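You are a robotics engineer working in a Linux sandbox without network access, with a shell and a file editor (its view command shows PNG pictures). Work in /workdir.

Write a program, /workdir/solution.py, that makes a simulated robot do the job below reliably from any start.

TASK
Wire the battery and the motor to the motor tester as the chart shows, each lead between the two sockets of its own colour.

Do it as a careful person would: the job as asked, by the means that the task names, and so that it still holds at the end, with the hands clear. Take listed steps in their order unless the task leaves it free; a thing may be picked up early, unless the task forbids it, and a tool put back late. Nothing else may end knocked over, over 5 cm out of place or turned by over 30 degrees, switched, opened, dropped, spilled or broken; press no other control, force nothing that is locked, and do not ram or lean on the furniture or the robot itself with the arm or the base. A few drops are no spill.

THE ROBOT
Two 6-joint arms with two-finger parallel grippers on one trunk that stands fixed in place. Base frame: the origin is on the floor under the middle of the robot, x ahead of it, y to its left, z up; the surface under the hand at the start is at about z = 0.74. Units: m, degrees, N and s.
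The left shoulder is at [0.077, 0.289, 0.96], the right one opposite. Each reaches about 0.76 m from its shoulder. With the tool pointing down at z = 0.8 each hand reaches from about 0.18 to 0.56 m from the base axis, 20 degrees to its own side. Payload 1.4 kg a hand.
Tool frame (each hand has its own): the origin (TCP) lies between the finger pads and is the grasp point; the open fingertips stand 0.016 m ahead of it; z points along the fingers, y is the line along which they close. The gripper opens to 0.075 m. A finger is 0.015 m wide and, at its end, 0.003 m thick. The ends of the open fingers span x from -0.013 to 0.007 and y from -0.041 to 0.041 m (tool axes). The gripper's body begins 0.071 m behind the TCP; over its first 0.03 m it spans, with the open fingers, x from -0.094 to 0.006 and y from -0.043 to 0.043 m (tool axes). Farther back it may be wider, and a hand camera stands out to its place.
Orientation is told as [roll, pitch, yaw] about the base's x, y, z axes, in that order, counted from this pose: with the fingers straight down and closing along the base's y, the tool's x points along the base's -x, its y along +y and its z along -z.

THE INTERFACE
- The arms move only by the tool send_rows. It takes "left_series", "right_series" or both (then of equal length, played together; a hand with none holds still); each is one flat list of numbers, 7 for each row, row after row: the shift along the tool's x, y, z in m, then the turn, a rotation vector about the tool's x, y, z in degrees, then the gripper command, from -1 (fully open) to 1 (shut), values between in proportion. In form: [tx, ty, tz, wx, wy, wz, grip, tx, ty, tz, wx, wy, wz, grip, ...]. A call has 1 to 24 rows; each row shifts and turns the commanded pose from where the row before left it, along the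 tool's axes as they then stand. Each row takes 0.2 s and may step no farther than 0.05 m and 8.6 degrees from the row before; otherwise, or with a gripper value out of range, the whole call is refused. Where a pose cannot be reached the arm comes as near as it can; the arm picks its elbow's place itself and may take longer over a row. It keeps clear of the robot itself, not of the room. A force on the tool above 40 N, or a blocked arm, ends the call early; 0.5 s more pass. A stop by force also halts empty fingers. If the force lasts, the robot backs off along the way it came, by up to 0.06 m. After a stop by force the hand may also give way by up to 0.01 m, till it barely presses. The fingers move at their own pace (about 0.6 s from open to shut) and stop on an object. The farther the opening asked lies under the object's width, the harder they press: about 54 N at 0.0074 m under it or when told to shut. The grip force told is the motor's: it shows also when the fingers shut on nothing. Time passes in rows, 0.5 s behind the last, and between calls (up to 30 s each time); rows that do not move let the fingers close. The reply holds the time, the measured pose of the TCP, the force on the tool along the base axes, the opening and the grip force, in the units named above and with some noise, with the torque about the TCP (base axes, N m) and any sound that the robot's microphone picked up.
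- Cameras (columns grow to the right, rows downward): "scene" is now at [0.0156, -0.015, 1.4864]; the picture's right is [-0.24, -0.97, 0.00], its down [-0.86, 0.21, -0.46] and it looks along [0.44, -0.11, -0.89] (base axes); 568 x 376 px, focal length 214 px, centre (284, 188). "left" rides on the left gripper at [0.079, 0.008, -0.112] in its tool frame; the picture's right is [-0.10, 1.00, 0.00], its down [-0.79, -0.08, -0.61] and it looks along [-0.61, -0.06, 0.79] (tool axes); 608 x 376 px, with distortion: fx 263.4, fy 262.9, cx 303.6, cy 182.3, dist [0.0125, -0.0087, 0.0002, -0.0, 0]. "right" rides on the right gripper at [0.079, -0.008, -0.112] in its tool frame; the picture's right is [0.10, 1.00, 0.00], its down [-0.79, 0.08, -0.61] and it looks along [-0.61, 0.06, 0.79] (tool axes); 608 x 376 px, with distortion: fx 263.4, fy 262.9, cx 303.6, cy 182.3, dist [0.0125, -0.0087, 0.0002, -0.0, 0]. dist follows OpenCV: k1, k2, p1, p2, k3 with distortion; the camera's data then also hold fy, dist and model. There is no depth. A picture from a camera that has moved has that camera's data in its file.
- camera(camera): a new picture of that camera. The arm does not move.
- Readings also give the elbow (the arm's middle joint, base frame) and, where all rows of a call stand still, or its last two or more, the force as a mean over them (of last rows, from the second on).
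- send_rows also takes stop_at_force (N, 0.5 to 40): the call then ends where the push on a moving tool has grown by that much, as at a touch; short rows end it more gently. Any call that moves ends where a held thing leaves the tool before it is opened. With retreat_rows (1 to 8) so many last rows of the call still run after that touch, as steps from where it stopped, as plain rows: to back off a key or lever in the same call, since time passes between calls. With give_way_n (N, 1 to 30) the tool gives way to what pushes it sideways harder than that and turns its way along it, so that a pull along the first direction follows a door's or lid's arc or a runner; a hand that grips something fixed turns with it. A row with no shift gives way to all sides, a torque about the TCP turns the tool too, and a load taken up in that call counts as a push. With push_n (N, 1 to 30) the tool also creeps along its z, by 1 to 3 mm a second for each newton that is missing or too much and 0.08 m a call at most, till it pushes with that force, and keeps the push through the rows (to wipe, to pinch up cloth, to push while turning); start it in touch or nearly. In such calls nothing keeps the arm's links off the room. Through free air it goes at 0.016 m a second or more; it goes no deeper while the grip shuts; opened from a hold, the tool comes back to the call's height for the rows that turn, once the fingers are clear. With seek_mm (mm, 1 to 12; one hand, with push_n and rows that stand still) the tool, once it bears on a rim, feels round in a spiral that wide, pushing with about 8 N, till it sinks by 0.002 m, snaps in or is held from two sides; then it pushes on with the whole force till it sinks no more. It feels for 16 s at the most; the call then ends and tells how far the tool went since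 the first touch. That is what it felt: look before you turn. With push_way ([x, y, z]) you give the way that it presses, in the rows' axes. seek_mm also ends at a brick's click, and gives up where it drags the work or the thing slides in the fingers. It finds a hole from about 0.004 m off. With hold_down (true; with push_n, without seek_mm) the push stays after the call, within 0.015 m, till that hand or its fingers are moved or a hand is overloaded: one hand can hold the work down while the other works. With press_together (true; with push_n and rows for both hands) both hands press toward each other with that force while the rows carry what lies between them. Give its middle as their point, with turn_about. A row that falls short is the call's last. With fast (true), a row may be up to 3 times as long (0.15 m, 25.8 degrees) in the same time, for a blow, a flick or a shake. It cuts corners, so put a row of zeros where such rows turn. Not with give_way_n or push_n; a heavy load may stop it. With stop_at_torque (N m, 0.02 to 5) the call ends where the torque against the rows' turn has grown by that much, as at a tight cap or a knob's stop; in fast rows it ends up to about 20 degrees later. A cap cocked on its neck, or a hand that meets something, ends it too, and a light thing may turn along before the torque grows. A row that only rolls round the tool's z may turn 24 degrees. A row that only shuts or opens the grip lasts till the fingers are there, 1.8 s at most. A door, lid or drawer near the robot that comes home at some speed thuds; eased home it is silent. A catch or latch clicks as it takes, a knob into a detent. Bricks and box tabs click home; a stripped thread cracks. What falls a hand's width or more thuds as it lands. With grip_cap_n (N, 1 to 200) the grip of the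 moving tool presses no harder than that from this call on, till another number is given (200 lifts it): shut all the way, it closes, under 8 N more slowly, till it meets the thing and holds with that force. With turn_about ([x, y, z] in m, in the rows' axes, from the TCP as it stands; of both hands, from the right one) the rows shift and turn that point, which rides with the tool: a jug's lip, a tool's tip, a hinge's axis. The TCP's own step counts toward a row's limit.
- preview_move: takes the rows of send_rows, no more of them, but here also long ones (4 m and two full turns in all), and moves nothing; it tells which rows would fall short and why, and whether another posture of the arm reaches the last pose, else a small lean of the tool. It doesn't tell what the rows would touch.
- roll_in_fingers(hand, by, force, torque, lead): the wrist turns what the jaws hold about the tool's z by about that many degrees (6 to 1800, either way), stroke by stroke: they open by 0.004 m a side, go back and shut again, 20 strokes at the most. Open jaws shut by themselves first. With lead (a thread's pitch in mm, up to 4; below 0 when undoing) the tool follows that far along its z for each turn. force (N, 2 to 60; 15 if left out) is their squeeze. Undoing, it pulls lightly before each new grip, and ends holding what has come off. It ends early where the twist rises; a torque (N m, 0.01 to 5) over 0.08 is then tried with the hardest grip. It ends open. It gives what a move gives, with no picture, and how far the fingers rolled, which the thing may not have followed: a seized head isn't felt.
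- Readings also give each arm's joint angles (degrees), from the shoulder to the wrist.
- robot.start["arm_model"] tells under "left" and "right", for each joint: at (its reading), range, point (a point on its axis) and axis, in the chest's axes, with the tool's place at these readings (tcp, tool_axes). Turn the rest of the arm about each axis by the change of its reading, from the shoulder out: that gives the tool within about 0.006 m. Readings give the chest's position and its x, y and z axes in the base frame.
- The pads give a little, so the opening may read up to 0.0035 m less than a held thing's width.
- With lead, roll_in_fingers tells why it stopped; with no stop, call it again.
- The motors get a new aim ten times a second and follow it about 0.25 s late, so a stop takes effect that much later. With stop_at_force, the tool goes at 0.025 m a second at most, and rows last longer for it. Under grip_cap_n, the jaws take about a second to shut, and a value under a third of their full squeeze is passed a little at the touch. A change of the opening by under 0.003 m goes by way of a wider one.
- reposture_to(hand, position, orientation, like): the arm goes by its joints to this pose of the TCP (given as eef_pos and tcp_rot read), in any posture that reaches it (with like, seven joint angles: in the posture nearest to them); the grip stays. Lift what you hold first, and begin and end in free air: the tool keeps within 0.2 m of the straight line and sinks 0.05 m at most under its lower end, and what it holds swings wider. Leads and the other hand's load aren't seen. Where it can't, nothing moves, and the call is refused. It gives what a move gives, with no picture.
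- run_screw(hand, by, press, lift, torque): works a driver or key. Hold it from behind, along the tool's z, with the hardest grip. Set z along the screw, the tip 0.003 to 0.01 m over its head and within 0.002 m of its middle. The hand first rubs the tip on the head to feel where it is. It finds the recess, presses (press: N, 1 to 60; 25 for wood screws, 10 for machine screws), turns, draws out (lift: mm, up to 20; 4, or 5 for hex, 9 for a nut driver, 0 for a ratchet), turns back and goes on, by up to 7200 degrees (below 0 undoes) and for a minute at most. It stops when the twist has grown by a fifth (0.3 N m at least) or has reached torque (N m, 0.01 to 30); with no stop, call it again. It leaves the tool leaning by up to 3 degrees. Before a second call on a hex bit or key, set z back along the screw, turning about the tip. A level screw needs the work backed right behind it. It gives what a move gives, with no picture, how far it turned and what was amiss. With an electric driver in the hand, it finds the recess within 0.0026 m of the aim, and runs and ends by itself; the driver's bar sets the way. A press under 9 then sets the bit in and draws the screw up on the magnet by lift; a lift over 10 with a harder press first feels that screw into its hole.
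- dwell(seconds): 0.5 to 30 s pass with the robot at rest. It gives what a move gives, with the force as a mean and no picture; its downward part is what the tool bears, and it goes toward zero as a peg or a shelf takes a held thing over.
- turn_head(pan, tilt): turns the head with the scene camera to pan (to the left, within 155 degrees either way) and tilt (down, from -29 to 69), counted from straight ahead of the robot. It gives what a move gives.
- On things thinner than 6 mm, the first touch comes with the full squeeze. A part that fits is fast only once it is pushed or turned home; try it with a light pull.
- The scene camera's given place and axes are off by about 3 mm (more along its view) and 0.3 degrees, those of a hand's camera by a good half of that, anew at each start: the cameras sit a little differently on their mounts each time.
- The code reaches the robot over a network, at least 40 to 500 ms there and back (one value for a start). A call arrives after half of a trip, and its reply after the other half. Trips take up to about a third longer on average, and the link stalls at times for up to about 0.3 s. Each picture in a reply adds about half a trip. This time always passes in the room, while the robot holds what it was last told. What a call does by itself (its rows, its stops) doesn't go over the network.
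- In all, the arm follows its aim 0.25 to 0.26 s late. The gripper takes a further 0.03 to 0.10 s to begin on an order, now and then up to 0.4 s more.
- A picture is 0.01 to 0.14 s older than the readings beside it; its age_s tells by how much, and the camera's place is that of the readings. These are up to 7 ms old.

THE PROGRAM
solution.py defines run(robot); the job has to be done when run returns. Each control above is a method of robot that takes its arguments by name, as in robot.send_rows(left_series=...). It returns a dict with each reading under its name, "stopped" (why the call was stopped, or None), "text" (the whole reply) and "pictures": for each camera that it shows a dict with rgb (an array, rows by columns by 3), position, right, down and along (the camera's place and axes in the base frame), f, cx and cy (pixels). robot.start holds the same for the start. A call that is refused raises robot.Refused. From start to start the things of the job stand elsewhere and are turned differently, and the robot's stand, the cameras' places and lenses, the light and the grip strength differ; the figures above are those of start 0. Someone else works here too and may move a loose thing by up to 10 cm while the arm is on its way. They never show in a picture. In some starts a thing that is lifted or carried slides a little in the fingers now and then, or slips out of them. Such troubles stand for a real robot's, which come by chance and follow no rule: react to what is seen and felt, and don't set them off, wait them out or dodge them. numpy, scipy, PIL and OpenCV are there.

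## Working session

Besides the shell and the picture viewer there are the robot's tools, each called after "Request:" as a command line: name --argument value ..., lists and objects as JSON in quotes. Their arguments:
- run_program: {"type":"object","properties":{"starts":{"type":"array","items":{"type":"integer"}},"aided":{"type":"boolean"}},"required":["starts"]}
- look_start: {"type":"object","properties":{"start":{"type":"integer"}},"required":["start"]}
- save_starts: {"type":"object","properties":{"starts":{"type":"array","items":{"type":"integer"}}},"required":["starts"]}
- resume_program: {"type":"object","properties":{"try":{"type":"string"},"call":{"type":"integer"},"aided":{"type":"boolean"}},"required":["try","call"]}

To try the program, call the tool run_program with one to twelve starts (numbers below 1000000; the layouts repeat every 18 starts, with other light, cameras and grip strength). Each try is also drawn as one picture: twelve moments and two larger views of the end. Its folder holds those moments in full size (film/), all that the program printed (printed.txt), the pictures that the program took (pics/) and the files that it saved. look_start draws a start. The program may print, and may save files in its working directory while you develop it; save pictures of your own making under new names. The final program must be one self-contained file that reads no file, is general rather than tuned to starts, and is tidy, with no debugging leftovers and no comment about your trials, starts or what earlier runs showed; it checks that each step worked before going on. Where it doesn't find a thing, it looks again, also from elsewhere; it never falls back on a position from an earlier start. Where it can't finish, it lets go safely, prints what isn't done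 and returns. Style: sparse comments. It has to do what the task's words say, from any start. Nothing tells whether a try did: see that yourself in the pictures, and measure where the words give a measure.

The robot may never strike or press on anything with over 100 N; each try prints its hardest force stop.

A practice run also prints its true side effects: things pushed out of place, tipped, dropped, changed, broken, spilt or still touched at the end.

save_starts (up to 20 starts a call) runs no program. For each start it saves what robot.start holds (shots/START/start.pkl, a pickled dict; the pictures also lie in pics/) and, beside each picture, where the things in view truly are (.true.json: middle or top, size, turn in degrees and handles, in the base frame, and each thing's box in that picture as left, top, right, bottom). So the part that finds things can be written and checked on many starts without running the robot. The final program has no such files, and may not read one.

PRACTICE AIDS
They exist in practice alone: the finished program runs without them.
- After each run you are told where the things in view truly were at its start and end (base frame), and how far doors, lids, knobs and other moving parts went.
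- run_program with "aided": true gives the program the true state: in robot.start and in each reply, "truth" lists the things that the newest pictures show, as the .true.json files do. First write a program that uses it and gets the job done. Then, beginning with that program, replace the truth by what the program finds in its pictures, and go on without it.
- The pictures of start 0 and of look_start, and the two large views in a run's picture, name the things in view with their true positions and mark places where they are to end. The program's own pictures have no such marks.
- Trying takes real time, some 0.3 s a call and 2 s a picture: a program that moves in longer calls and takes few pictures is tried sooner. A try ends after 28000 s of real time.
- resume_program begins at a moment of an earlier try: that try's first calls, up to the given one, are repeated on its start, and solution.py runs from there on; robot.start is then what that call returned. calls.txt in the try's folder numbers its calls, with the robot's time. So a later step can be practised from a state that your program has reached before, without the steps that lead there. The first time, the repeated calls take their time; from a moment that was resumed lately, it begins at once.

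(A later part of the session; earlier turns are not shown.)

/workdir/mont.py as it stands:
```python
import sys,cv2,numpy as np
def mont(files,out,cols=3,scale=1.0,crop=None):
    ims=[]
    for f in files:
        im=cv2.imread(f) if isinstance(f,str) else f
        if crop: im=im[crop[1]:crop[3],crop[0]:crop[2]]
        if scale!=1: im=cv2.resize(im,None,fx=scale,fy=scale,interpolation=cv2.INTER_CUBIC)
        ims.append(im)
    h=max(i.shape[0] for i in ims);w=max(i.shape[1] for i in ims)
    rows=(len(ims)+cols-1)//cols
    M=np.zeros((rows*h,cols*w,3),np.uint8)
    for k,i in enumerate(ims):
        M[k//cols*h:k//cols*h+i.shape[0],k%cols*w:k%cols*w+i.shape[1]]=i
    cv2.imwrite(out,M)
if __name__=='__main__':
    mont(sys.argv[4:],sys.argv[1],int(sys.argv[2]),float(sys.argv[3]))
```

Request:
run_program --starts '[2000,2001,2002,2003,2004,2005,2006,2007,2008,2009,2010,2011]' --aided false

```text
start 2000: the program ran to its end; ended at 786 s after 454 calls; force stops 0; side effects: none; picture: runs/023_start2000/film.png
truly, at the start (base frame, m): black lead middle [0.345, 0.071, 0.743]; black plug middle [0.408, 0.139, 0.746], turned -58.0 degrees; black plug middle [0.433, 0.099, 0.746], turned -58.0 degrees; orange lead middle [0.232, -0.071, 0.743]; orange plug middle [0.318, -0.036, 0.746], turned -83.0 degrees; orange plug middle [0.324, -0.084, 0.746], turned -83.0 degrees; red lead middle [0.338, -0.082, 0.743]; red plug middle [0.421, -0.042, 0.746], turned -79.0 degrees; red plug middle [0.43, -0.089, 0.746], turned -79.0 degrees; blue lead middle [0.267, -0.138, 0.743]; blue plug middle [0.356, -0.163, 0.746], turned -121.0 degrees; blue plug middle [0.331, -0.204, 0.746], turned -121.0 degrees; yellow lead middle [0.358, -0.209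, 0.743]; yellow plug middle [0.417, -0.134, 0.746], turned -76.0 degrees; yellow plug middle [0.429, -0.181, 0.746], turned -76.0 degrees; brown card tray left inner wall middle [0.363, -0.436, 0.741], turned to 0.0 degrees (shut 90.0, open 0.0)
truly, at the end (base frame, m): black lead middle [0.41, 0.003, 0.758]; black plug middle [0.481, -0.056, 0.77], turned -91.0 degrees; black plug middle [0.481, 0.07, 0.77], turned -89.0 degrees; orange lead middle [0.408, -0.235, 0.768]; orange plug middle [0.481, -0.293, 0.77], turned -90.0 degrees; orange plug middle [0.481, -0.152, 0.77], turned -89.0 degrees; red lead middle [0.409, 0.039, 0.761]; red plug middle [0.481, -0.028, 0.77], turned -91.0 degrees; red plug middle [0.481, 0.1, 0.77], turned -88.0 degrees; blue lead middle [0.399, -0.166, 0.758]; blue plug middle [0.48, -0.096, 0.77], turned -89.0 degrees; blue plug middle [0.481, -0.237, 0.77], turned -90.0 degrees; yellow lead middle [0.403, -0.207, 0.756]; yellow plug middle [0.481, -0.124, 0.77], turned -90.0 degrees; yellow plug middle [0.481, -0.265, 0.77], turned -90.0 degrees; brown card tray left inner wall middle [0.363, -0.436, 0.741], turned to 0.0 degrees (shut 90.0, open 0.0)
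truly, parts that move: brown card tray left inner wall turns from 90 (shut) to 0 (open) degrees: 0 at the start, 0 to 0 on the way, 0 at the end

start 2001: the program ran to its end; ended at 761 s after 488 calls; force stops 0; side effects: none; picture: runs/023_start2001/film.png
truly, at the start (base frame, m): black lead middle [0.219, 0.197, 0.743]; black plug middle [0.311, 0.205, 0.746], turned -100.0 degrees; black plug middle [0.303, 0.158, 0.746], turned -100.0 degrees; orange lead middle [0.33, 0.082, 0.743]; orange plug middle [0.418, 0.113, 0.746], turned -86.0 degrees; orange plug middle [0.422, 0.065, 0.746], turned -86.0 degrees; red lead middle [0.271, -0.02, 0.743]; red plug middle [0.339, 0.046, 0.746], turned -59.0 degrees; red plug middle [0.36, 0.001, 0.746], turned -60.0 degrees; blue lead middle [0.352, -0.009, 0.743]; blue plug middle [0.445, -0.01, 0.746], turned -106.0 degrees; blue plug middle [0.432, -0.056, 0.746], turned -105.0 degrees; yellow lead middle [0.334, -0.092, 0.743]; yellow plug middle [0.422, -0.121, 0.746], turned -123.0 degrees; yellow plug middle [0.396, -0.161, 0.746], turned -123.0 degrees; brown card tray left inner wall middle [0.363, -0.336, 0.741], turned to 0.0 degrees (shut 90.0, open 0.0)
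truly, at the end (base frame, m): black lead middle [0.396, 0.107, 0.761]; black plug middle [0.481, 0.17, 0.77], turned -89.0 degrees; black plug middle [0.481, 0.044, 0.77], turned -90.0 degrees; orange lead middle [0.413, -0.125, 0.76]; orange plug middle [0.481, -0.193, 0.77], turned -91.0 degrees; orange plug middle [0.481, -0.052, 0.77], turned -89.0 degrees; red lead middle [0.396, 0.136, 0.76]; red plug middle [0.48, 0.2, 0.77], turned -89.0 degrees; red plug middle [0.481, 0.073, 0.77], turned -92.0 degrees; blue lead middle [0.406, -0.062, 0.77]; blue plug middle [0.481, -0.137, 0.77], turned -91.0 degrees; blue plug middle [0.481, 0.004, 0.77], turned -77.0 degrees; yellow lead middle [0.398, -0.098, 0.757]; yellow plug middle [0.48, -0.024, 0.77], turned -89.0 degrees; yellow plug middle [0.481, -0.165, 0.77], turned -90.0 degrees; brown card tray left front ear middle [0.274, -0.397, 0.741], turned to 0.0 degrees (shut 90.0, open 0.0)
truly, parts that move: brown card tray left inner wall turns from 90 (shut) to 0 (open) degrees: 0 at the start, 0 to 0 on the way, 0 at the end; brown card tray left front ear turns from 90 (shut) to 0 (open) degrees: 0 at the start, 0 to 0 on the way, 0 at the end

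start 2002: the program ran to its end; ended at 1092 s after 635 calls; force stops 0; side effects: none; picture: runs/023_start2002/film.png
truly, at the start (base frame, m): black lead middle [0.23, 0.192, 0.743]; black plug middle [0.321, 0.208, 0.746], turned -95.0 degrees; black plug middle [0.317, 0.16, 0.746], turned -95.0 degrees; orange lead middle [0.362, 0.179, 0.743]; orange plug middle [0.447, 0.164, 0.746], turned -115.0 degrees; orange plug middle [0.427, 0.12, 0.746], turned -115.0 degrees; red lead middle [0.263, 0.066, 0.744]; red plug middle [0.354, 0.085, 0.746], turned -93.0 degrees; red plug middle [0.35, 0.036, 0.746], turned -94.0 degrees; blue lead middle [0.342, 0.089, 0.743]; blue plug middle [0.433, 0.076, 0.746], turned -113.0 degrees; blue plug middle [0.414, 0.031, 0.746], turned -113.0 degrees; yellow lead middle [0.237, -0.124, 0.743]; yellow plug middle [0.327, -0.101, 0.746], turned -90.0 degrees; yellow plug middle [0.326, -0.149, 0.746], turned -90.0 degrees; brown card tray left inner wall middle [0.363, -0.286, 0.741], turned to 0.0 degrees (shut 90.0, open 0.0)
truly, at the end (base frame, m): black lead middle [0.396, 0.157, 0.761]; black plug middle [0.48, 0.22, 0.77], turned -89.0 degrees; black plug middle [0.481, 0.094, 0.77], turned -90.0 degrees; orange lead middle [0.409, -0.081, 0.767]; orange plug middle [0.481, -0.143, 0.77], turned -91.0 degrees; orange plug middle [0.481, -0.002, 0.77], turned -90.0 degrees; red lead middle [0.397, 0.186, 0.759]; red plug middle [0.48, 0.25, 0.77], turned -89.0 degrees; red plug middle [0.481, 0.122, 0.77], turned -90.0 degrees; blue lead middle [0.399, -0.016, 0.757]; blue plug middle [0.481, 0.054, 0.77], turned -89.0 degrees; blue plug middle [0.481, -0.087, 0.77], turned -91.0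 degrees; yellow lead middle [0.399, -0.044, 0.756]; yellow plug middle [0.481, 0.026, 0.77], turned -89.0 degrees; yellow plug middle [0.481, -0.115, 0.77], turned -91.0 degrees; brown card tray left front ear middle [0.274, -0.347, 0.741], turned to 0.0 degrees (shut 90.0, open 0.0)
truly, parts that move: brown card tray left inner wall turns from 90 (shut) to 0 (open) degrees: 0 at the start, 0 to 0 on the way, 0 at the end; brown card tray left front ear turns from 90 (shut) to 0 (open) degrees: 0 at the start, 0 to 0 on the way, 0 at the end

start 2003: the program ran to its end; ended at 695 s after 428 calls; force stops 0; side effects: none; picture: runs/023_start2003/film.png
truly, at the start (base frame, m): black lead middle [0.282, 0.379, 0.743]; black plug middle [0.375, 0.375, 0.746], turned -107.0 degrees; black plug middle [0.361, 0.329, 0.746], turned -107.0 degrees; orange lead middle [0.271, 0.205, 0.743]; orange plug middle [0.363, 0.217, 0.746], turned -97.0 degrees; orange plug middle [0.357, 0.17, 0.746], turned -97.0 degrees; red lead middle [0.23, 0.121, 0.743]; red plug middle [0.322, 0.131, 0.746], turned -99.0 degrees; red plug middle [0.315, 0.084, 0.746], turned -99.0 degrees; blue lead middle [0.223, 0.031, 0.743]; blue plug middle [0.315, 0.041, 0.746], turned -99.0 degrees; blue plug middle [0.308, -0.007, 0.746], turned -99.0 degrees; yellow lead middle [0.241, -0.069, 0.743]; yellow plug middle [0.334, -0.064, 0.746], turned -102.0 degrees; yellow plug middle [0.324, -0.111, 0.746], turned -102.0 degrees; brown card tray left inner wall middle [0.313, -0.236, 0.741], turned to 0.0 degrees (shut 90.0, open 0.0)
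truly, at the end (base frame, m): black lead middle [0.361, 0.203, 0.759]; black plug middle [0.431, 0.144, 0.77], turned -91.0 degrees; black plug middle [0.431, 0.27, 0.77], turned -89.0 degrees; orange lead middle [0.357, -0.024, 0.769]; orange plug middle [0.431, -0.093, 0.77], turned -90.0 degrees; orange plug middle [0.431, 0.048, 0.77], turned -89.0 degrees; red lead middle [0.36, 0.235, 0.764]; red plug middle [0.431, 0.172, 0.77], turned -90.0 degrees; red plug middle [0.43, 0.3, 0.77], turned -89.0 degrees; blue lead middle [0.35, 0.034, 0.755]; blue plug middle [0.431, 0.104, 0.77], turned -90.0 degrees; blue plug middle [0.431, -0.037, 0.77], turned -90.0 degrees; yellow lead middle [0.348, 0.006, 0.758]; yellow plug middle [0.431, 0.076, 0.77], turned -90.0 degrees; yellow plug middle [0.431, -0.065, 0.77], turned -90.0 degrees; brown card tray left outer wall middle [0.313, -0.295, 0.741], turned to 0.0 degrees (shut 90.0, open 0.0)
truly, parts that move: brown card tray left inner wall turns from 90 (shut) to 0 (open) degrees: 0 at the start, 0 to 0 on the way, 0 at the end; brown card tray left front ear turns from 90 (shut) to 0 (open) degrees: 0 at the start, 0 to 0 on the way, 0 at the end; brown card tray left outer wall turns from 90 (shut) to 0 (open) degrees: 0 at the start, 0 to 0 on the way, 0 at the end

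start 2004: the program ran to its end; ended at 832 s after 463 calls; force stops 0; side effects: none; picture: runs/023_start2004/film.png
truly, at the start (base frame, m): black lead middle [0.385, 0.33, 0.743]; black plug middle [0.471, 0.297, 0.746], turned -126.0 degrees; black plug middle [0.443, 0.258, 0.746], turned -126.0 degrees; orange lead middle [0.402, 0.123, 0.743]; orange plug middle [0.473, 0.177, 0.746], turned -62.0 degrees; orange plug middle [0.496, 0.135, 0.746], turned -62.0 degrees; red lead middle [0.315, 0.084, 0.743]; red plug middle [0.407, 0.079, 0.746], turned -108.0 degrees; red plug middle [0.392, 0.033, 0.746], turned -108.0 degrees; blue lead middle [0.406, -0.029, 0.743]; blue plug middle [0.485, 0.029, 0.746], turned -66.0 degrees; blue plug middle [0.491, -0.018, 0.746], turned -63.0 degrees; yellow lead middle [0.399, -0.142, 0.746]; yellow plug middle [0.483, -0.111, 0.746], turned 121.0 degrees; yellow plug middle [0.48, -0.135, 0.748], turned 82.0 degrees; brown card tray front wall middle [0.323, -0.47, 0.741], turned to 0.0 degrees (shut 90.0, open 0.0)
truly, at the end (base frame, m): black lead middle [0.46, 0.153, 0.759]; black plug middle [0.531, 0.094, 0.77], turned -90.0 degrees; black plug middle [0.531, 0.22, 0.77], turned -89.0 degrees; orange lead middle [0.459, -0.075, 0.765]; orange plug middle [0.531, -0.143, 0.77], turned -90.0 degrees; orange plug middle [0.531, -0.002, 0.77], turned -89.0 degrees; red lead middle [0.48, 0.195, 0.765]; red plug middle [0.53, 0.25, 0.77], turned -79.0 degrees; red plug middle [0.531, 0.122, 0.77], turned -91.0 degrees; blue lead middle [0.45, -0.015, 0.755]; blue plug middle [0.531, 0.054, 0.77], turned -89.0 degrees; blue plug middle [0.531, -0.087, 0.77], turned -90.0 degrees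; yellow lead middle [0.459, -0.045, 0.772]; yellow plug middle [0.531, 0.026, 0.77], turned 91.0 degrees; yellow plug middle [0.531, -0.115, 0.77], turned 90.0 degrees; brown card tray left front ear middle [0.324, -0.347, 0.741], turned to 0.0 degrees (shut 90.0, open 0.0)
truly, parts that move: brown card tray front wall turns from 90 (shut) to 0 (open) degrees: 0 at the start, 0 to 0 on the way, 0 at the end; brown card tray left front ear turns from 90 (shut) to 0 (open) degrees: 0 at the start, 0 to 0 on the way, 0 at the end; brown card tray left inner wall turns from 90 (shut) to 0 (open) degrees: 0 at the start, 0 to 0 on the way, 0 at the end

start 2005: the program ran to its end; ended at 633 s after 394 calls; force stops 0; side effects: none; picture: runs/023_start2005/film.png
truly, at the start (base frame, m): black lead middle [0.335, 0.136, 0.743]; black plug middle [0.421, 0.171, 0.746], turned -83.0 degrees; black plug middle [0.427, 0.123, 0.746], turned -83.0 degrees; orange lead middle [0.298, 0.04, 0.745]; orange plug middle [0.372, 0.088, 0.746], turned -71.0 degrees; orange plug middle [0.384, 0.072, 0.746], turned -58.0 degrees; red lead middle [0.318, -0.001, 0.743]; red plug middle [0.41, -0.018, 0.746], turned -115.0 degrees; red plug middle [0.389, -0.061, 0.746], turned -116.0 degrees; blue lead middle [0.34, -0.119, 0.747]; blue plug middle [0.43, -0.105, 0.746], turned -97.0 degrees; blue plug middle [0.425, -0.153, 0.746], turned -97.0 degrees; yellow lead middle [0.226, -0.153, 0.743]; yellow plug middle [0.317, -0.134, 0.746], turned -93.0 degrees; yellow plug middle [0.315, -0.182, 0.746], turned -93.0 degrees; brown card tray left inner wall middle [0.363, -0.386, 0.741], turned to 0.0 degrees (shut 90.0, open 0.0)
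truly, at the end (base frame, m): black lead middle [0.411, 0.054, 0.758]; black plug middle [0.481, -0.006, 0.77], turned -90.0 degrees; black plug middle [0.481, 0.12, 0.77], turned -89.0 degrees; orange lead middle [0.407, -0.177, 0.765]; orange plug middle [0.48, -0.243, 0.77], turned -90.0 degrees; orange plug middle [0.481, -0.102, 0.77], turned -89.0 degrees; red lead middle [0.396, 0.086, 0.763]; red plug middle [0.481, 0.15, 0.77], turned -89.0 degrees; red plug middle [0.481, 0.022, 0.77], turned -90.0 degrees; blue lead middle [0.401, -0.117, 0.754]; blue plug middle [0.481, -0.046, 0.77], turned -90.0 degrees; blue plug middle [0.481, -0.187, 0.77], turned -90.0 degrees; yellow lead middle [0.41, -0.145, 0.765]; yellow plug middle [0.481, -0.215, 0.77], turned -90.0 degrees; yellow plug middle [0.481, -0.074, 0.77], turned -89.0 degrees; brown card tray left inner wall middle [0.363, -0.386, 0.741], turned to 0.0 degrees (shut 90.0, open 0.0)
truly, parts that move: brown card tray left inner wall turns from 90 (shut) to 0 (open) degrees: 0 at the start, 0 to 0 on the way, 0 at the end; brown card tray left wall top turns from 90 (shut) to 0 (open) degrees: 0 at the start, 0 to 0 on the way, 0 at the end

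start 2006: the program ran to its end; ended at 908 s after 527 calls; force stops 0; side effects: none; picture: runs/023_start2006/film.png
truly, at the start (base frame, m): black lead middle [0.218, 0.256, 0.743]; black plug middle [0.31, 0.259, 0.746], turned -103.0 degrees; black plug middle [0.3, 0.213, 0.746], turned -103.0 degrees; orange lead middle [0.305, 0.137, 0.745]; orange plug middle [0.39, 0.165, 0.746], turned -85.0 degrees; orange plug middle [0.394, 0.118, 0.746], turned -85.0 degrees; red lead middle [0.235, 0.143, 0.743]; red plug middle [0.326, 0.16, 0.746], turned -95.0 degrees; red plug middle [0.322, 0.112, 0.746], turned -95.0 degrees; blue lead middle [0.25, 0.026, 0.743]; blue plug middle [0.34, 0.046, 0.746], turned -92.0 degrees; blue plug middle [0.338, -0.002, 0.746], turned -92.0 degrees; yellow lead middle [0.26, -0.108, 0.743]; yellow plug middle [0.346, -0.073, 0.746], turned -83.0 degrees; yellow plug middle [0.352, -0.12, 0.746], turned -83.0 degrees; brown card tray left inner wall middle [0.313, -0.286, 0.741], turned to 0.0 degrees (shut 90.0, open 0.0)
truly, at the end (base frame, m): black lead middle [0.346, 0.157, 0.759]; black plug middle [0.43, 0.22, 0.77], turned -89.0 degrees; black plug middle [0.431, 0.094, 0.77], turned -90.0 degrees; orange lead middle [0.358, -0.075, 0.768]; orange plug middle [0.431, -0.143, 0.77], turned -90.0 degrees; orange plug middle [0.43, -0.002, 0.77], turned -89.0 degrees; red lead middle [0.359, 0.184, 0.765]; red plug middle [0.43, 0.122, 0.77], turned -90.0 degrees; red plug middle [0.431, 0.25, 0.77], turned -89.0 degrees; blue lead middle [0.35, -0.016, 0.755]; blue plug middle [0.431, 0.054, 0.77], turned -89.0 degrees; blue plug middle [0.431, -0.087, 0.77], turned -91.0 degrees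; yellow lead middle [0.349, -0.044, 0.758]; yellow plug middle [0.431, 0.026, 0.77], turned -89.0 degrees; yellow plug middle [0.431, -0.115, 0.77], turned -90.0 degrees; brown card tray left front ear middle [0.224, -0.347, 0.741], turned to 0.0 degrees (shut 90.0, open 0.0)
truly, parts that move: brown card tray left inner wall turns from 90 (shut) to 0 (open) degrees: 0 at the start, 0 to 0 on the way, 0 at the end; brown card tray left outer wall turns from 90 (shut) to 0 (open) degrees: 0 at the start, 0 to 0 on the way, 0 at the end; brown card tray left front ear turns from 90 (shut) to 0 (open) degrees: 0 at the start, 0 to 0 on the way, 0 at the end

start 2007: the program ran to its end; ended at 954 s after 550 calls; force stops 0; side effects: none; picture: runs/023_start2007/film.png
truly, at the start (base frame, m): black lead middle [0.466, 0.352, 0.743]; black plug middle [0.558, 0.36, 0.746], turned -100.0 degrees; black plug middle [0.55, 0.312, 0.746], turned -100.0 degrees; orange lead middle [0.369, 0.126, 0.744]; orange plug middle [0.428, 0.197, 0.746], turned -55.0 degrees; orange plug middle [0.458, 0.156, 0.746], turned -56.0 degrees; red lead middle [0.353, 0.104, 0.743]; red plug middle [0.446, 0.108, 0.746], turned -102.0 degrees; red plug middle [0.434, 0.056, 0.746], turned -105.0 degrees; blue lead middle [0.402, 0.032, 0.743]; blue plug middle [0.496, 0.034, 0.746], turned -107.0 degrees; blue plug middle [0.482, -0.012, 0.746], turned -107.0 degrees; yellow lead middle [0.404, -0.109, 0.743]; yellow plug middle [0.493, -0.136, 0.746], turned -122.0 degrees; yellow plug middle [0.468, -0.177, 0.746], turned -122.0 degrees; brown card tray left inner wall middle [0.413, -0.286, 0.741], turned to 0.0 degrees (shut 90.0, open 0.0)
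truly, at the end (base frame, m): black lead middle [0.472, 0.155, 0.758]; black plug middle [0.531, 0.094, 0.77], turned -90.0 degrees; black plug middle [0.53, 0.22, 0.77], turned -89.0 degrees; orange lead middle [0.454, -0.067, 0.772]; orange plug middle [0.531, -0.143, 0.77], turned -91.0 degrees; orange plug middle [0.531, -0.002, 0.77], turned -90.0 degrees; red lead middle [0.506, 0.182, 0.759]; red plug middle [0.53, 0.122, 0.77], turned -89.0 degrees; red plug middle [0.531, 0.25, 0.77], turned -89.0 degrees; blue lead middle [0.449, -0.017, 0.759]; blue plug middle [0.531, 0.054, 0.77], turned -89.0 degrees; blue plug middle [0.531, -0.087, 0.77], turned -91.0 degrees; yellow lead middle [0.462, -0.046, 0.761]; yellow plug middle [0.531, -0.115, 0.77], turned -91.0 degrees; yellow plug middle [0.531, 0.026, 0.77], turned -89.0 degrees; brown card tray left front ear middle [0.324, -0.347, 0.741], turned to 0.0 degrees (shut 90.0, open 0.0)
truly, parts that move: brown card tray left inner wall turns from 90 (shut) to 0 (open) degrees: 0 at the start, 0 to 0 on the way, 0 at the end; brown card tray left front ear turns from 90 (shut) to 0 (open) degrees: 0 at the start, 0 to 0 on the way, 0 at the end; brown card tray left outer wall turns from 90 (shut) to 0 (open) degrees: 0 at the start, 0 to 0 on the way, 0 at the end; brown card tray front wall turns from 90 (shut) to 0 (open) degrees: 0 at the start, 0 to 0 on the way, 0 at the end

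start 2008: the program ran to its end; ended at 902 s after 550 calls; force stops 0; side effects: none; picture: runs/023_start2008/film.png
truly, at the start (base frame, m): black lead middle [0.273, 0.119, 0.743]; black plug middle [0.363, 0.142, 0.746], turned -90.0 degrees; black plug middle [0.362, 0.094, 0.746], turned -90.0 degrees; orange lead middle [0.298, 0.001, 0.743]; orange plug middle [0.381, 0.042, 0.746], turned -78.0 degrees; orange plug middle [0.391, -0.005, 0.746], turned -79.0 degrees; red lead middle [0.241, -0.056, 0.743]; red plug middle [0.332, -0.038, 0.746], turned -93.0 degrees; red plug middle [0.327, -0.085, 0.746], turned -94.0 degrees; blue lead middle [0.265, -0.132, 0.743]; blue plug middle [0.358, -0.129, 0.746], turned -103.0 degrees; blue plug middle [0.347, -0.176, 0.746], turned -103.0 degrees; yellow lead middle [0.301, -0.216, 0.743]; yellow plug middle [0.388, -0.246, 0.746], turned -124.0 degrees; yellow plug middle [0.361, -0.286, 0.746], turned -124.0 degrees; brown card tray left inner wall middle [0.313, -0.436, 0.741], turned to 0.0 degrees (shut 90.0, open 0.0)
truly, at the end (base frame, m): black lead middle [0.362, 0.003, 0.758]; black plug middle [0.431, -0.056, 0.77], turned -90.0 degrees; black plug middle [0.431, 0.07, 0.77], turned -89.0 degrees; orange lead middle [0.359, -0.223, 0.769]; orange plug middle [0.431, -0.293, 0.77], turned -91.0 degrees; orange plug middle [0.431, -0.152, 0.77], turned -90.0 degrees; red lead middle [0.346, 0.035, 0.765]; red plug middle [0.431, 0.1, 0.77], turned -90.0 degrees; red plug middle [0.431, -0.028, 0.77], turned -89.0 degrees; blue lead middle [0.35, -0.167, 0.755]; blue plug middle [0.431, -0.096, 0.77], turned -89.0 degrees; blue plug middle [0.431, -0.237, 0.77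], turned -90.0 degrees; yellow lead middle [0.372, -0.186, 0.766]; yellow plug middle [0.43, -0.124, 0.77], turned -90.0 degrees; yellow plug middle [0.431, -0.265, 0.77], turned -91.0 degrees; brown card tray left inner wall middle [0.313, -0.436, 0.741], turned to 0.0 degrees (shut 90.0, open 0.0)
truly, parts that move: brown card tray left inner wall turns from 90 (shut) to 0 (open) degrees: 0 at the start, 0 to 0 on the way, 0 at the end

start 2009: the program ran to its end; ended at 715 s after 413 calls; force stops 0; side effects: none; picture: runs/023_start2009/film.png
truly, at the start (base frame, m): black lead middle [0.332, 0.356, 0.743]; black plug middle [0.423, 0.34, 0.746], turned -115.0 degrees; black plug middle [0.403, 0.296, 0.746], turned -115.0 degrees; orange lead middle [0.281, 0.177, 0.743]; orange plug middle [0.367, 0.213, 0.746], turned -82.0 degrees; orange plug middle [0.374, 0.165, 0.746], turned -82.0 degrees; red lead middle [0.325, 0.114, 0.743]; red plug middle [0.417, 0.121, 0.746], turned -100.0 degrees; red plug middle [0.409, 0.074, 0.746], turned -100.0 degrees; blue lead middle [0.348, 0.018, 0.743]; blue plug middle [0.439, 0.031, 0.746], turned -97.0 degrees; blue plug middle [0.434, -0.017, 0.746], turned -97.0 degrees; yellow lead middle [0.31, -0.139, 0.743]; yellow plug middle [0.388, -0.089, 0.746], turned -72.0 degrees; yellow plug middle [0.403, -0.134, 0.746], turned -72.0 degrees; brown card tray front wall middle [0.272, -0.42, 0.741], turned to 0.0 degrees (shut 90.0, open 0.0)
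truly, at the end (base frame, m): black lead middle [0.411, 0.203, 0.758]; black plug middle [0.481, 0.144, 0.77], turned -91.0 degrees; black plug middle [0.481, 0.27, 0.77], turned -89.0 degrees; orange lead middle [0.403, -0.021, 0.773]; orange plug middle [0.481, -0.093, 0.77], turned -90.0 degrees; orange plug middle [0.481, 0.048, 0.77], turned -90.0 degrees; red lead middle [0.396, 0.236, 0.764]; red plug middle [0.481, 0.3, 0.77], turned -89.0 degrees; red plug middle [0.481, 0.172, 0.77], turned -90.0 degrees; blue lead middle [0.399, 0.035, 0.76]; blue plug middle [0.481, 0.104, 0.77], turned -90.0 degrees; blue plug middle [0.481, -0.037, 0.77], turned -91.0 degrees; yellow lead middle [0.413, 0.004, 0.761]; yellow plug middle [0.481, -0.065, 0.77], turned -91.0 degrees; yellow plug middle [0.481, 0.076, 0.77], turned -89.0 degrees; brown card tray left front ear middle [0.274, -0.297, 0.741], turned to 0.0 degrees (shut 90.0, open 0.0)
truly, parts that move: brown card tray front wall turns from 90 (shut) to 0 (open) degrees: 0 at the start, 0 to 0 on the way, 0 at the end; brown card tray left front ear turns from 90 (shut) to 0 (open) degrees: 0 at the start, 0 to 0 on the way, 0 at the end; brown card tray left inner wall turns from 90 (shut) to 0 (open) degrees: 0 at the start, 0 to 0 on the way, 0 at the end; brown card tray left wall top turns from 90 (shut) to 0 (open) degrees: 0 at the start, 0 to 0 on the way, 0 at the end

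start 2010: the program ran to its end; ended at 661 s after 390 calls; force stops 0; side effects: none; picture: runs/023_start2010/film.png
truly, at the start (base frame, m): black lead middle [0.266, 0.169, 0.743]; black plug middle [0.353, 0.137, 0.746], turned -125.0 degrees; black plug middle [0.326, 0.098, 0.746], turned -125.0 degrees; orange lead middle [0.267, 0.053, 0.743]; orange plug middle [0.359, 0.044, 0.746], turned -111.0 degrees; orange plug middle [0.342, -0.001, 0.746], turned -111.0 degrees; red lead middle [0.332, -0.039, 0.743]; red plug middle [0.424, -0.051, 0.746], turned -112.0 degrees; red plug middle [0.406, -0.095, 0.746], turned -112.0 degrees; blue lead middle [0.293, -0.196, 0.743]; blue plug middle [0.382, -0.169, 0.746], turned -88.0 degrees; blue plug middle [0.383, -0.217, 0.746], turned -88.0 degrees; yellow lead middle [0.319, -0.297, 0.743]; yellow plug middle [0.405, -0.261, 0.746], turned -82.0 degrees; yellow plug middle [0.412, -0.308, 0.746], turned -82.0 degrees; brown card tray left inner wall middle [0.363, -0.436, 0.741], turned to 0.0 degrees (shut 90.0, open 0.0)
truly, at the end (base frame, m): black lead middle [0.412, 0.002, 0.757]; black plug middle [0.481, -0.056, 0.77], turned -90.0 degrees; black plug middle [0.481, 0.07, 0.77], turned -89.0 degrees; orange lead middle [0.424, -0.228, 0.764]; orange plug middle [0.481, -0.152, 0.77], turned -90.0 degrees; orange plug middle [0.481, -0.293, 0.77], turned -92.0 degrees; red lead middle [0.396, 0.036, 0.762]; red plug middle [0.48, 0.1, 0.77], turned -89.0 degrees; red plug middle [0.481, -0.028, 0.77], turned -90.0 degrees; blue lead middle [0.4, -0.166, 0.756]; blue plug middle [0.481, -0.096, 0.77], turned -89.0 degrees; blue plug middle [0.481, -0.237, 0.77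], turned -90.0 degrees; yellow lead middle [0.399, -0.194, 0.755]; yellow plug middle [0.481, -0.124, 0.77], turned -90.0 degrees; yellow plug middle [0.481, -0.265, 0.77], turned -90.0 degrees; brown card tray left inner wall middle [0.363, -0.436, 0.741], turned to 0.0 degrees (shut 90.0, open 0.0)
truly, parts that move: brown card tray left inner wall turns from 90 (shut) to 0 (open) degrees: 0 at the start, 0 to 0 on the way, 0 at the end

start 2011: the program ran to its end; ended at 923 s after 513 calls; force stops 0; side effects: none; picture: runs/023_start2011/film.png
truly, at the start (base frame, m): black lead middle [0.266, 0.071, 0.744]; black plug middle [0.329, 0.137, 0.746], turned -59.0 degrees; black plug middle [0.355, 0.099, 0.746], turned -59.0 degrees; orange lead middle [0.258, 0.02, 0.744]; orange plug middle [0.351, 0.032, 0.746], turned -97.0 degrees; orange plug middle [0.343, -0.016, 0.746], turned -98.0 degrees; red lead middle [0.329, -0.109, 0.743]; red plug middle [0.415, -0.074, 0.746], turned -83.0 degrees; red plug middle [0.421, -0.122, 0.746], turned -83.0 degrees; blue lead middle [0.301, -0.193, 0.743]; blue plug middle [0.39, -0.168, 0.746], turned -89.0 degrees; blue plug middle [0.391, -0.216, 0.746], turned -89.0 degrees; yellow lead middle [0.233, -0.308, 0.743]; yellow plug middle [0.301, -0.244, 0.746], turned -62.0 degrees; yellow plug middle [0.324, -0.286, 0.746], turned -62.0 degrees; brown card tray left inner wall middle [0.363, -0.436, 0.741], turned to 0.0 degrees (shut 90.0, open 0.0)
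truly, at the end (base frame, m): black lead middle [0.416, -0.006, 0.757]; black plug middle [0.481, -0.056, 0.77], turned -91.0 degrees; black plug middle [0.481, 0.07, 0.77], turned -89.0 degrees; orange lead middle [0.422, -0.203, 0.781]; orange plug middle [0.481, -0.293, 0.77], turned -90.0 degrees; orange plug middle [0.481, -0.152, 0.77], turned -90.0 degrees; red lead middle [0.409, 0.039, 0.762]; red plug middle [0.481, -0.028, 0.77], turned -91.0 degrees; red plug middle [0.481, 0.099, 0.77], turned -87.0 degrees; blue lead middle [0.399, -0.167, 0.761]; blue plug middle [0.481, -0.096, 0.77], turned -90.0 degrees; blue plug middle [0.481, -0.237, 0.77], turned -91.0 degrees; yellow lead middle [0.397, -0.197, 0.763]; yellow plug middle [0.481, -0.124, 0.77], turned -89.0 degrees; yellow plug middle [0.48, -0.265, 0.77], turned -90.0 degrees; brown card tray left inner wall middle [0.363, -0.436, 0.741], turned to 0.0 degrees (shut 90.0, open 0.0)
truly, parts that move: brown card tray left inner wall turns from 90 (shut) to 0 (open) degrees: 0 at the start, 0 to 0 on the way, 0 at the end
```

```bash
cd /workdir && ls runs/023_start2004 runs/023_start2004/film | head -40; ls runs/023_start2004/pics | tail -3; head -12 runs/023_start2004/calls.txt | cut -c1-200; for d in runs/023_*; do echo $d printed:$(wc -c < $d/printed.txt) $(grep -c -i "left the tool" $d/calls.txt) $(grep -c -i thud $d/calls.txt) $(grep -c -i "stopped" $d/calls.txt); done
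```

```text
runs/023_start2004:
calls.txt
film
film.png
pics
printed.txt
solution.py

runs/023_start2004/film:
00_0s.png
01_41s.png
02_63s.png
03_99s.png
04_145s.png
05_206s.png
06_265s.png
07_364s.png
08_508s.png
09_664s.png
10_736s.png
11_832s.png
497_right.png
500_right.json
500_right.png
1 1.5 s send_rows
2 3.0 s send_rows
3 3.3 s camera
4 5.2 s send_rows
5 5.4 s camera
6 8.0 s send_rows
7 9.9 s send_rows
8 10.1 s camera
9 12.0 s send_rows
10 12.2 s camera
11 14.5 s send_rows
12 14.7 s camera
runs/023_start2000 printed:0 0 0 0
runs/023_start2001 printed:0 0 0 0
runs/023_start2002 printed:0 0 0 0
runs/023_start2003 printed:0 0 0 0
runs/023_start2004 printed:0 0 0 0
runs/023_start2005 printed:0 0 0 0
runs/023_start2006 printed:0 0 0 0
runs/023_start2007 printed:0 0 0 0
runs/023_start2008 printed:0 0 0 0
runs/023_start2009 printed:0 0 0 0
runs/023_start2010 printed:0 0 0 0
runs/023_start2011 printed:0 0 0 0
```

View /workdir/runs/023_start2004/film.png

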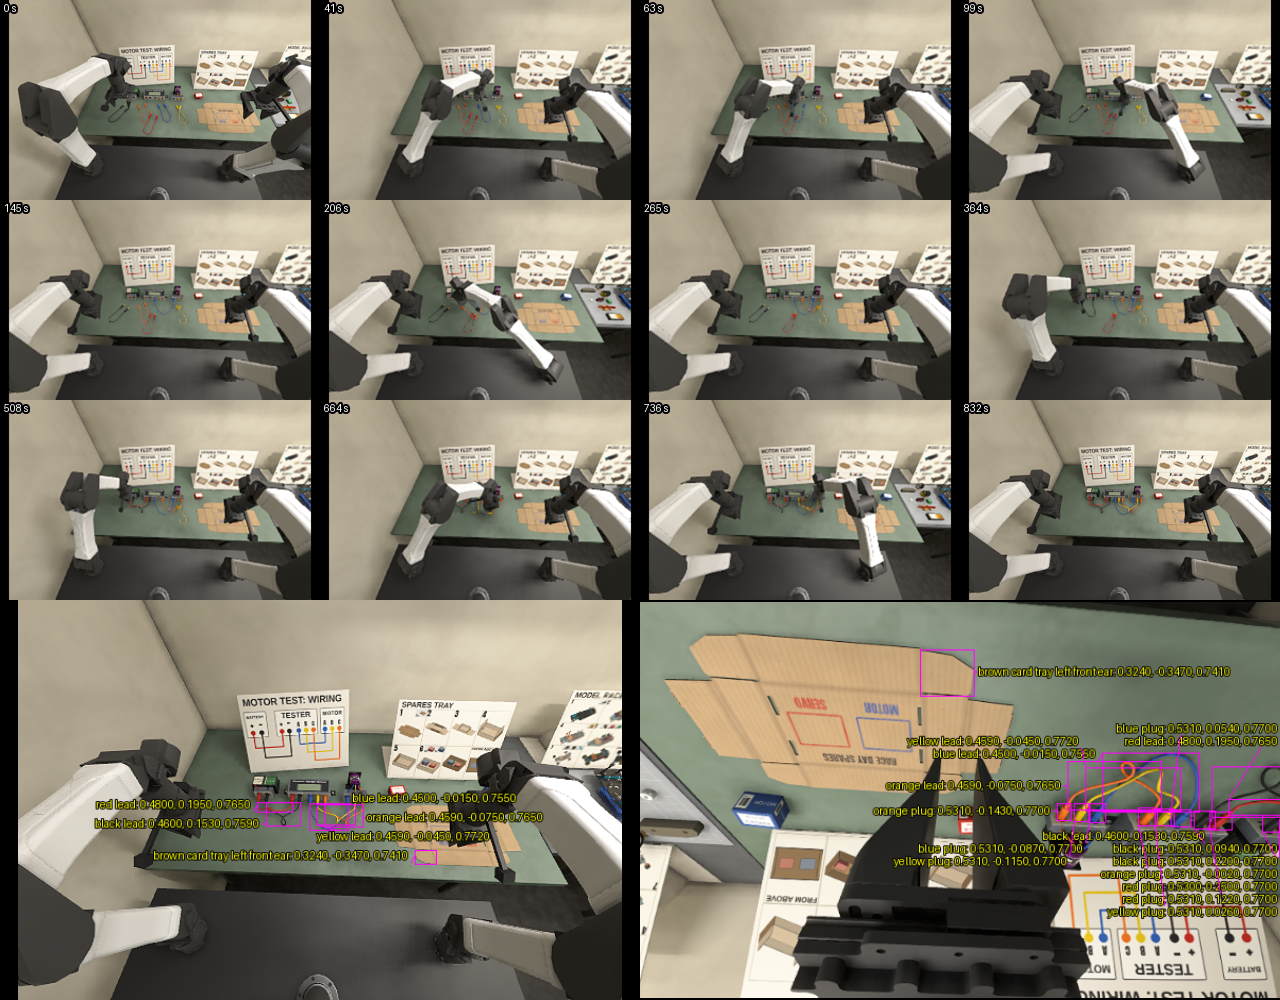

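```bash
cd /workdir && cat > endv.py <<'E'
import sys,glob,cv2,json,numpy as np
from mont import mont
ims=[]
for d in sys.argv[2:]:
    fs=sorted(glob.glob('runs/%s/pics/*.png'%d),key=lambda f:int(f.split('/')[-1].split('_')[0]))
    for f in fs[-int(sys.argv[1]):]:
        im=cv2.imread(f)[::-1,::-1].copy();cv2.putText(im,d[4:]+' '+f.split('/')[-1][:-4],(5,365),0,0.7,(255,255,255),2);ims.append(im)
mont(ims,'v/m.png',3,0.8)
E
python3 endv.py 6 023_start2001 023_start2004
```

```text
(no output)
```

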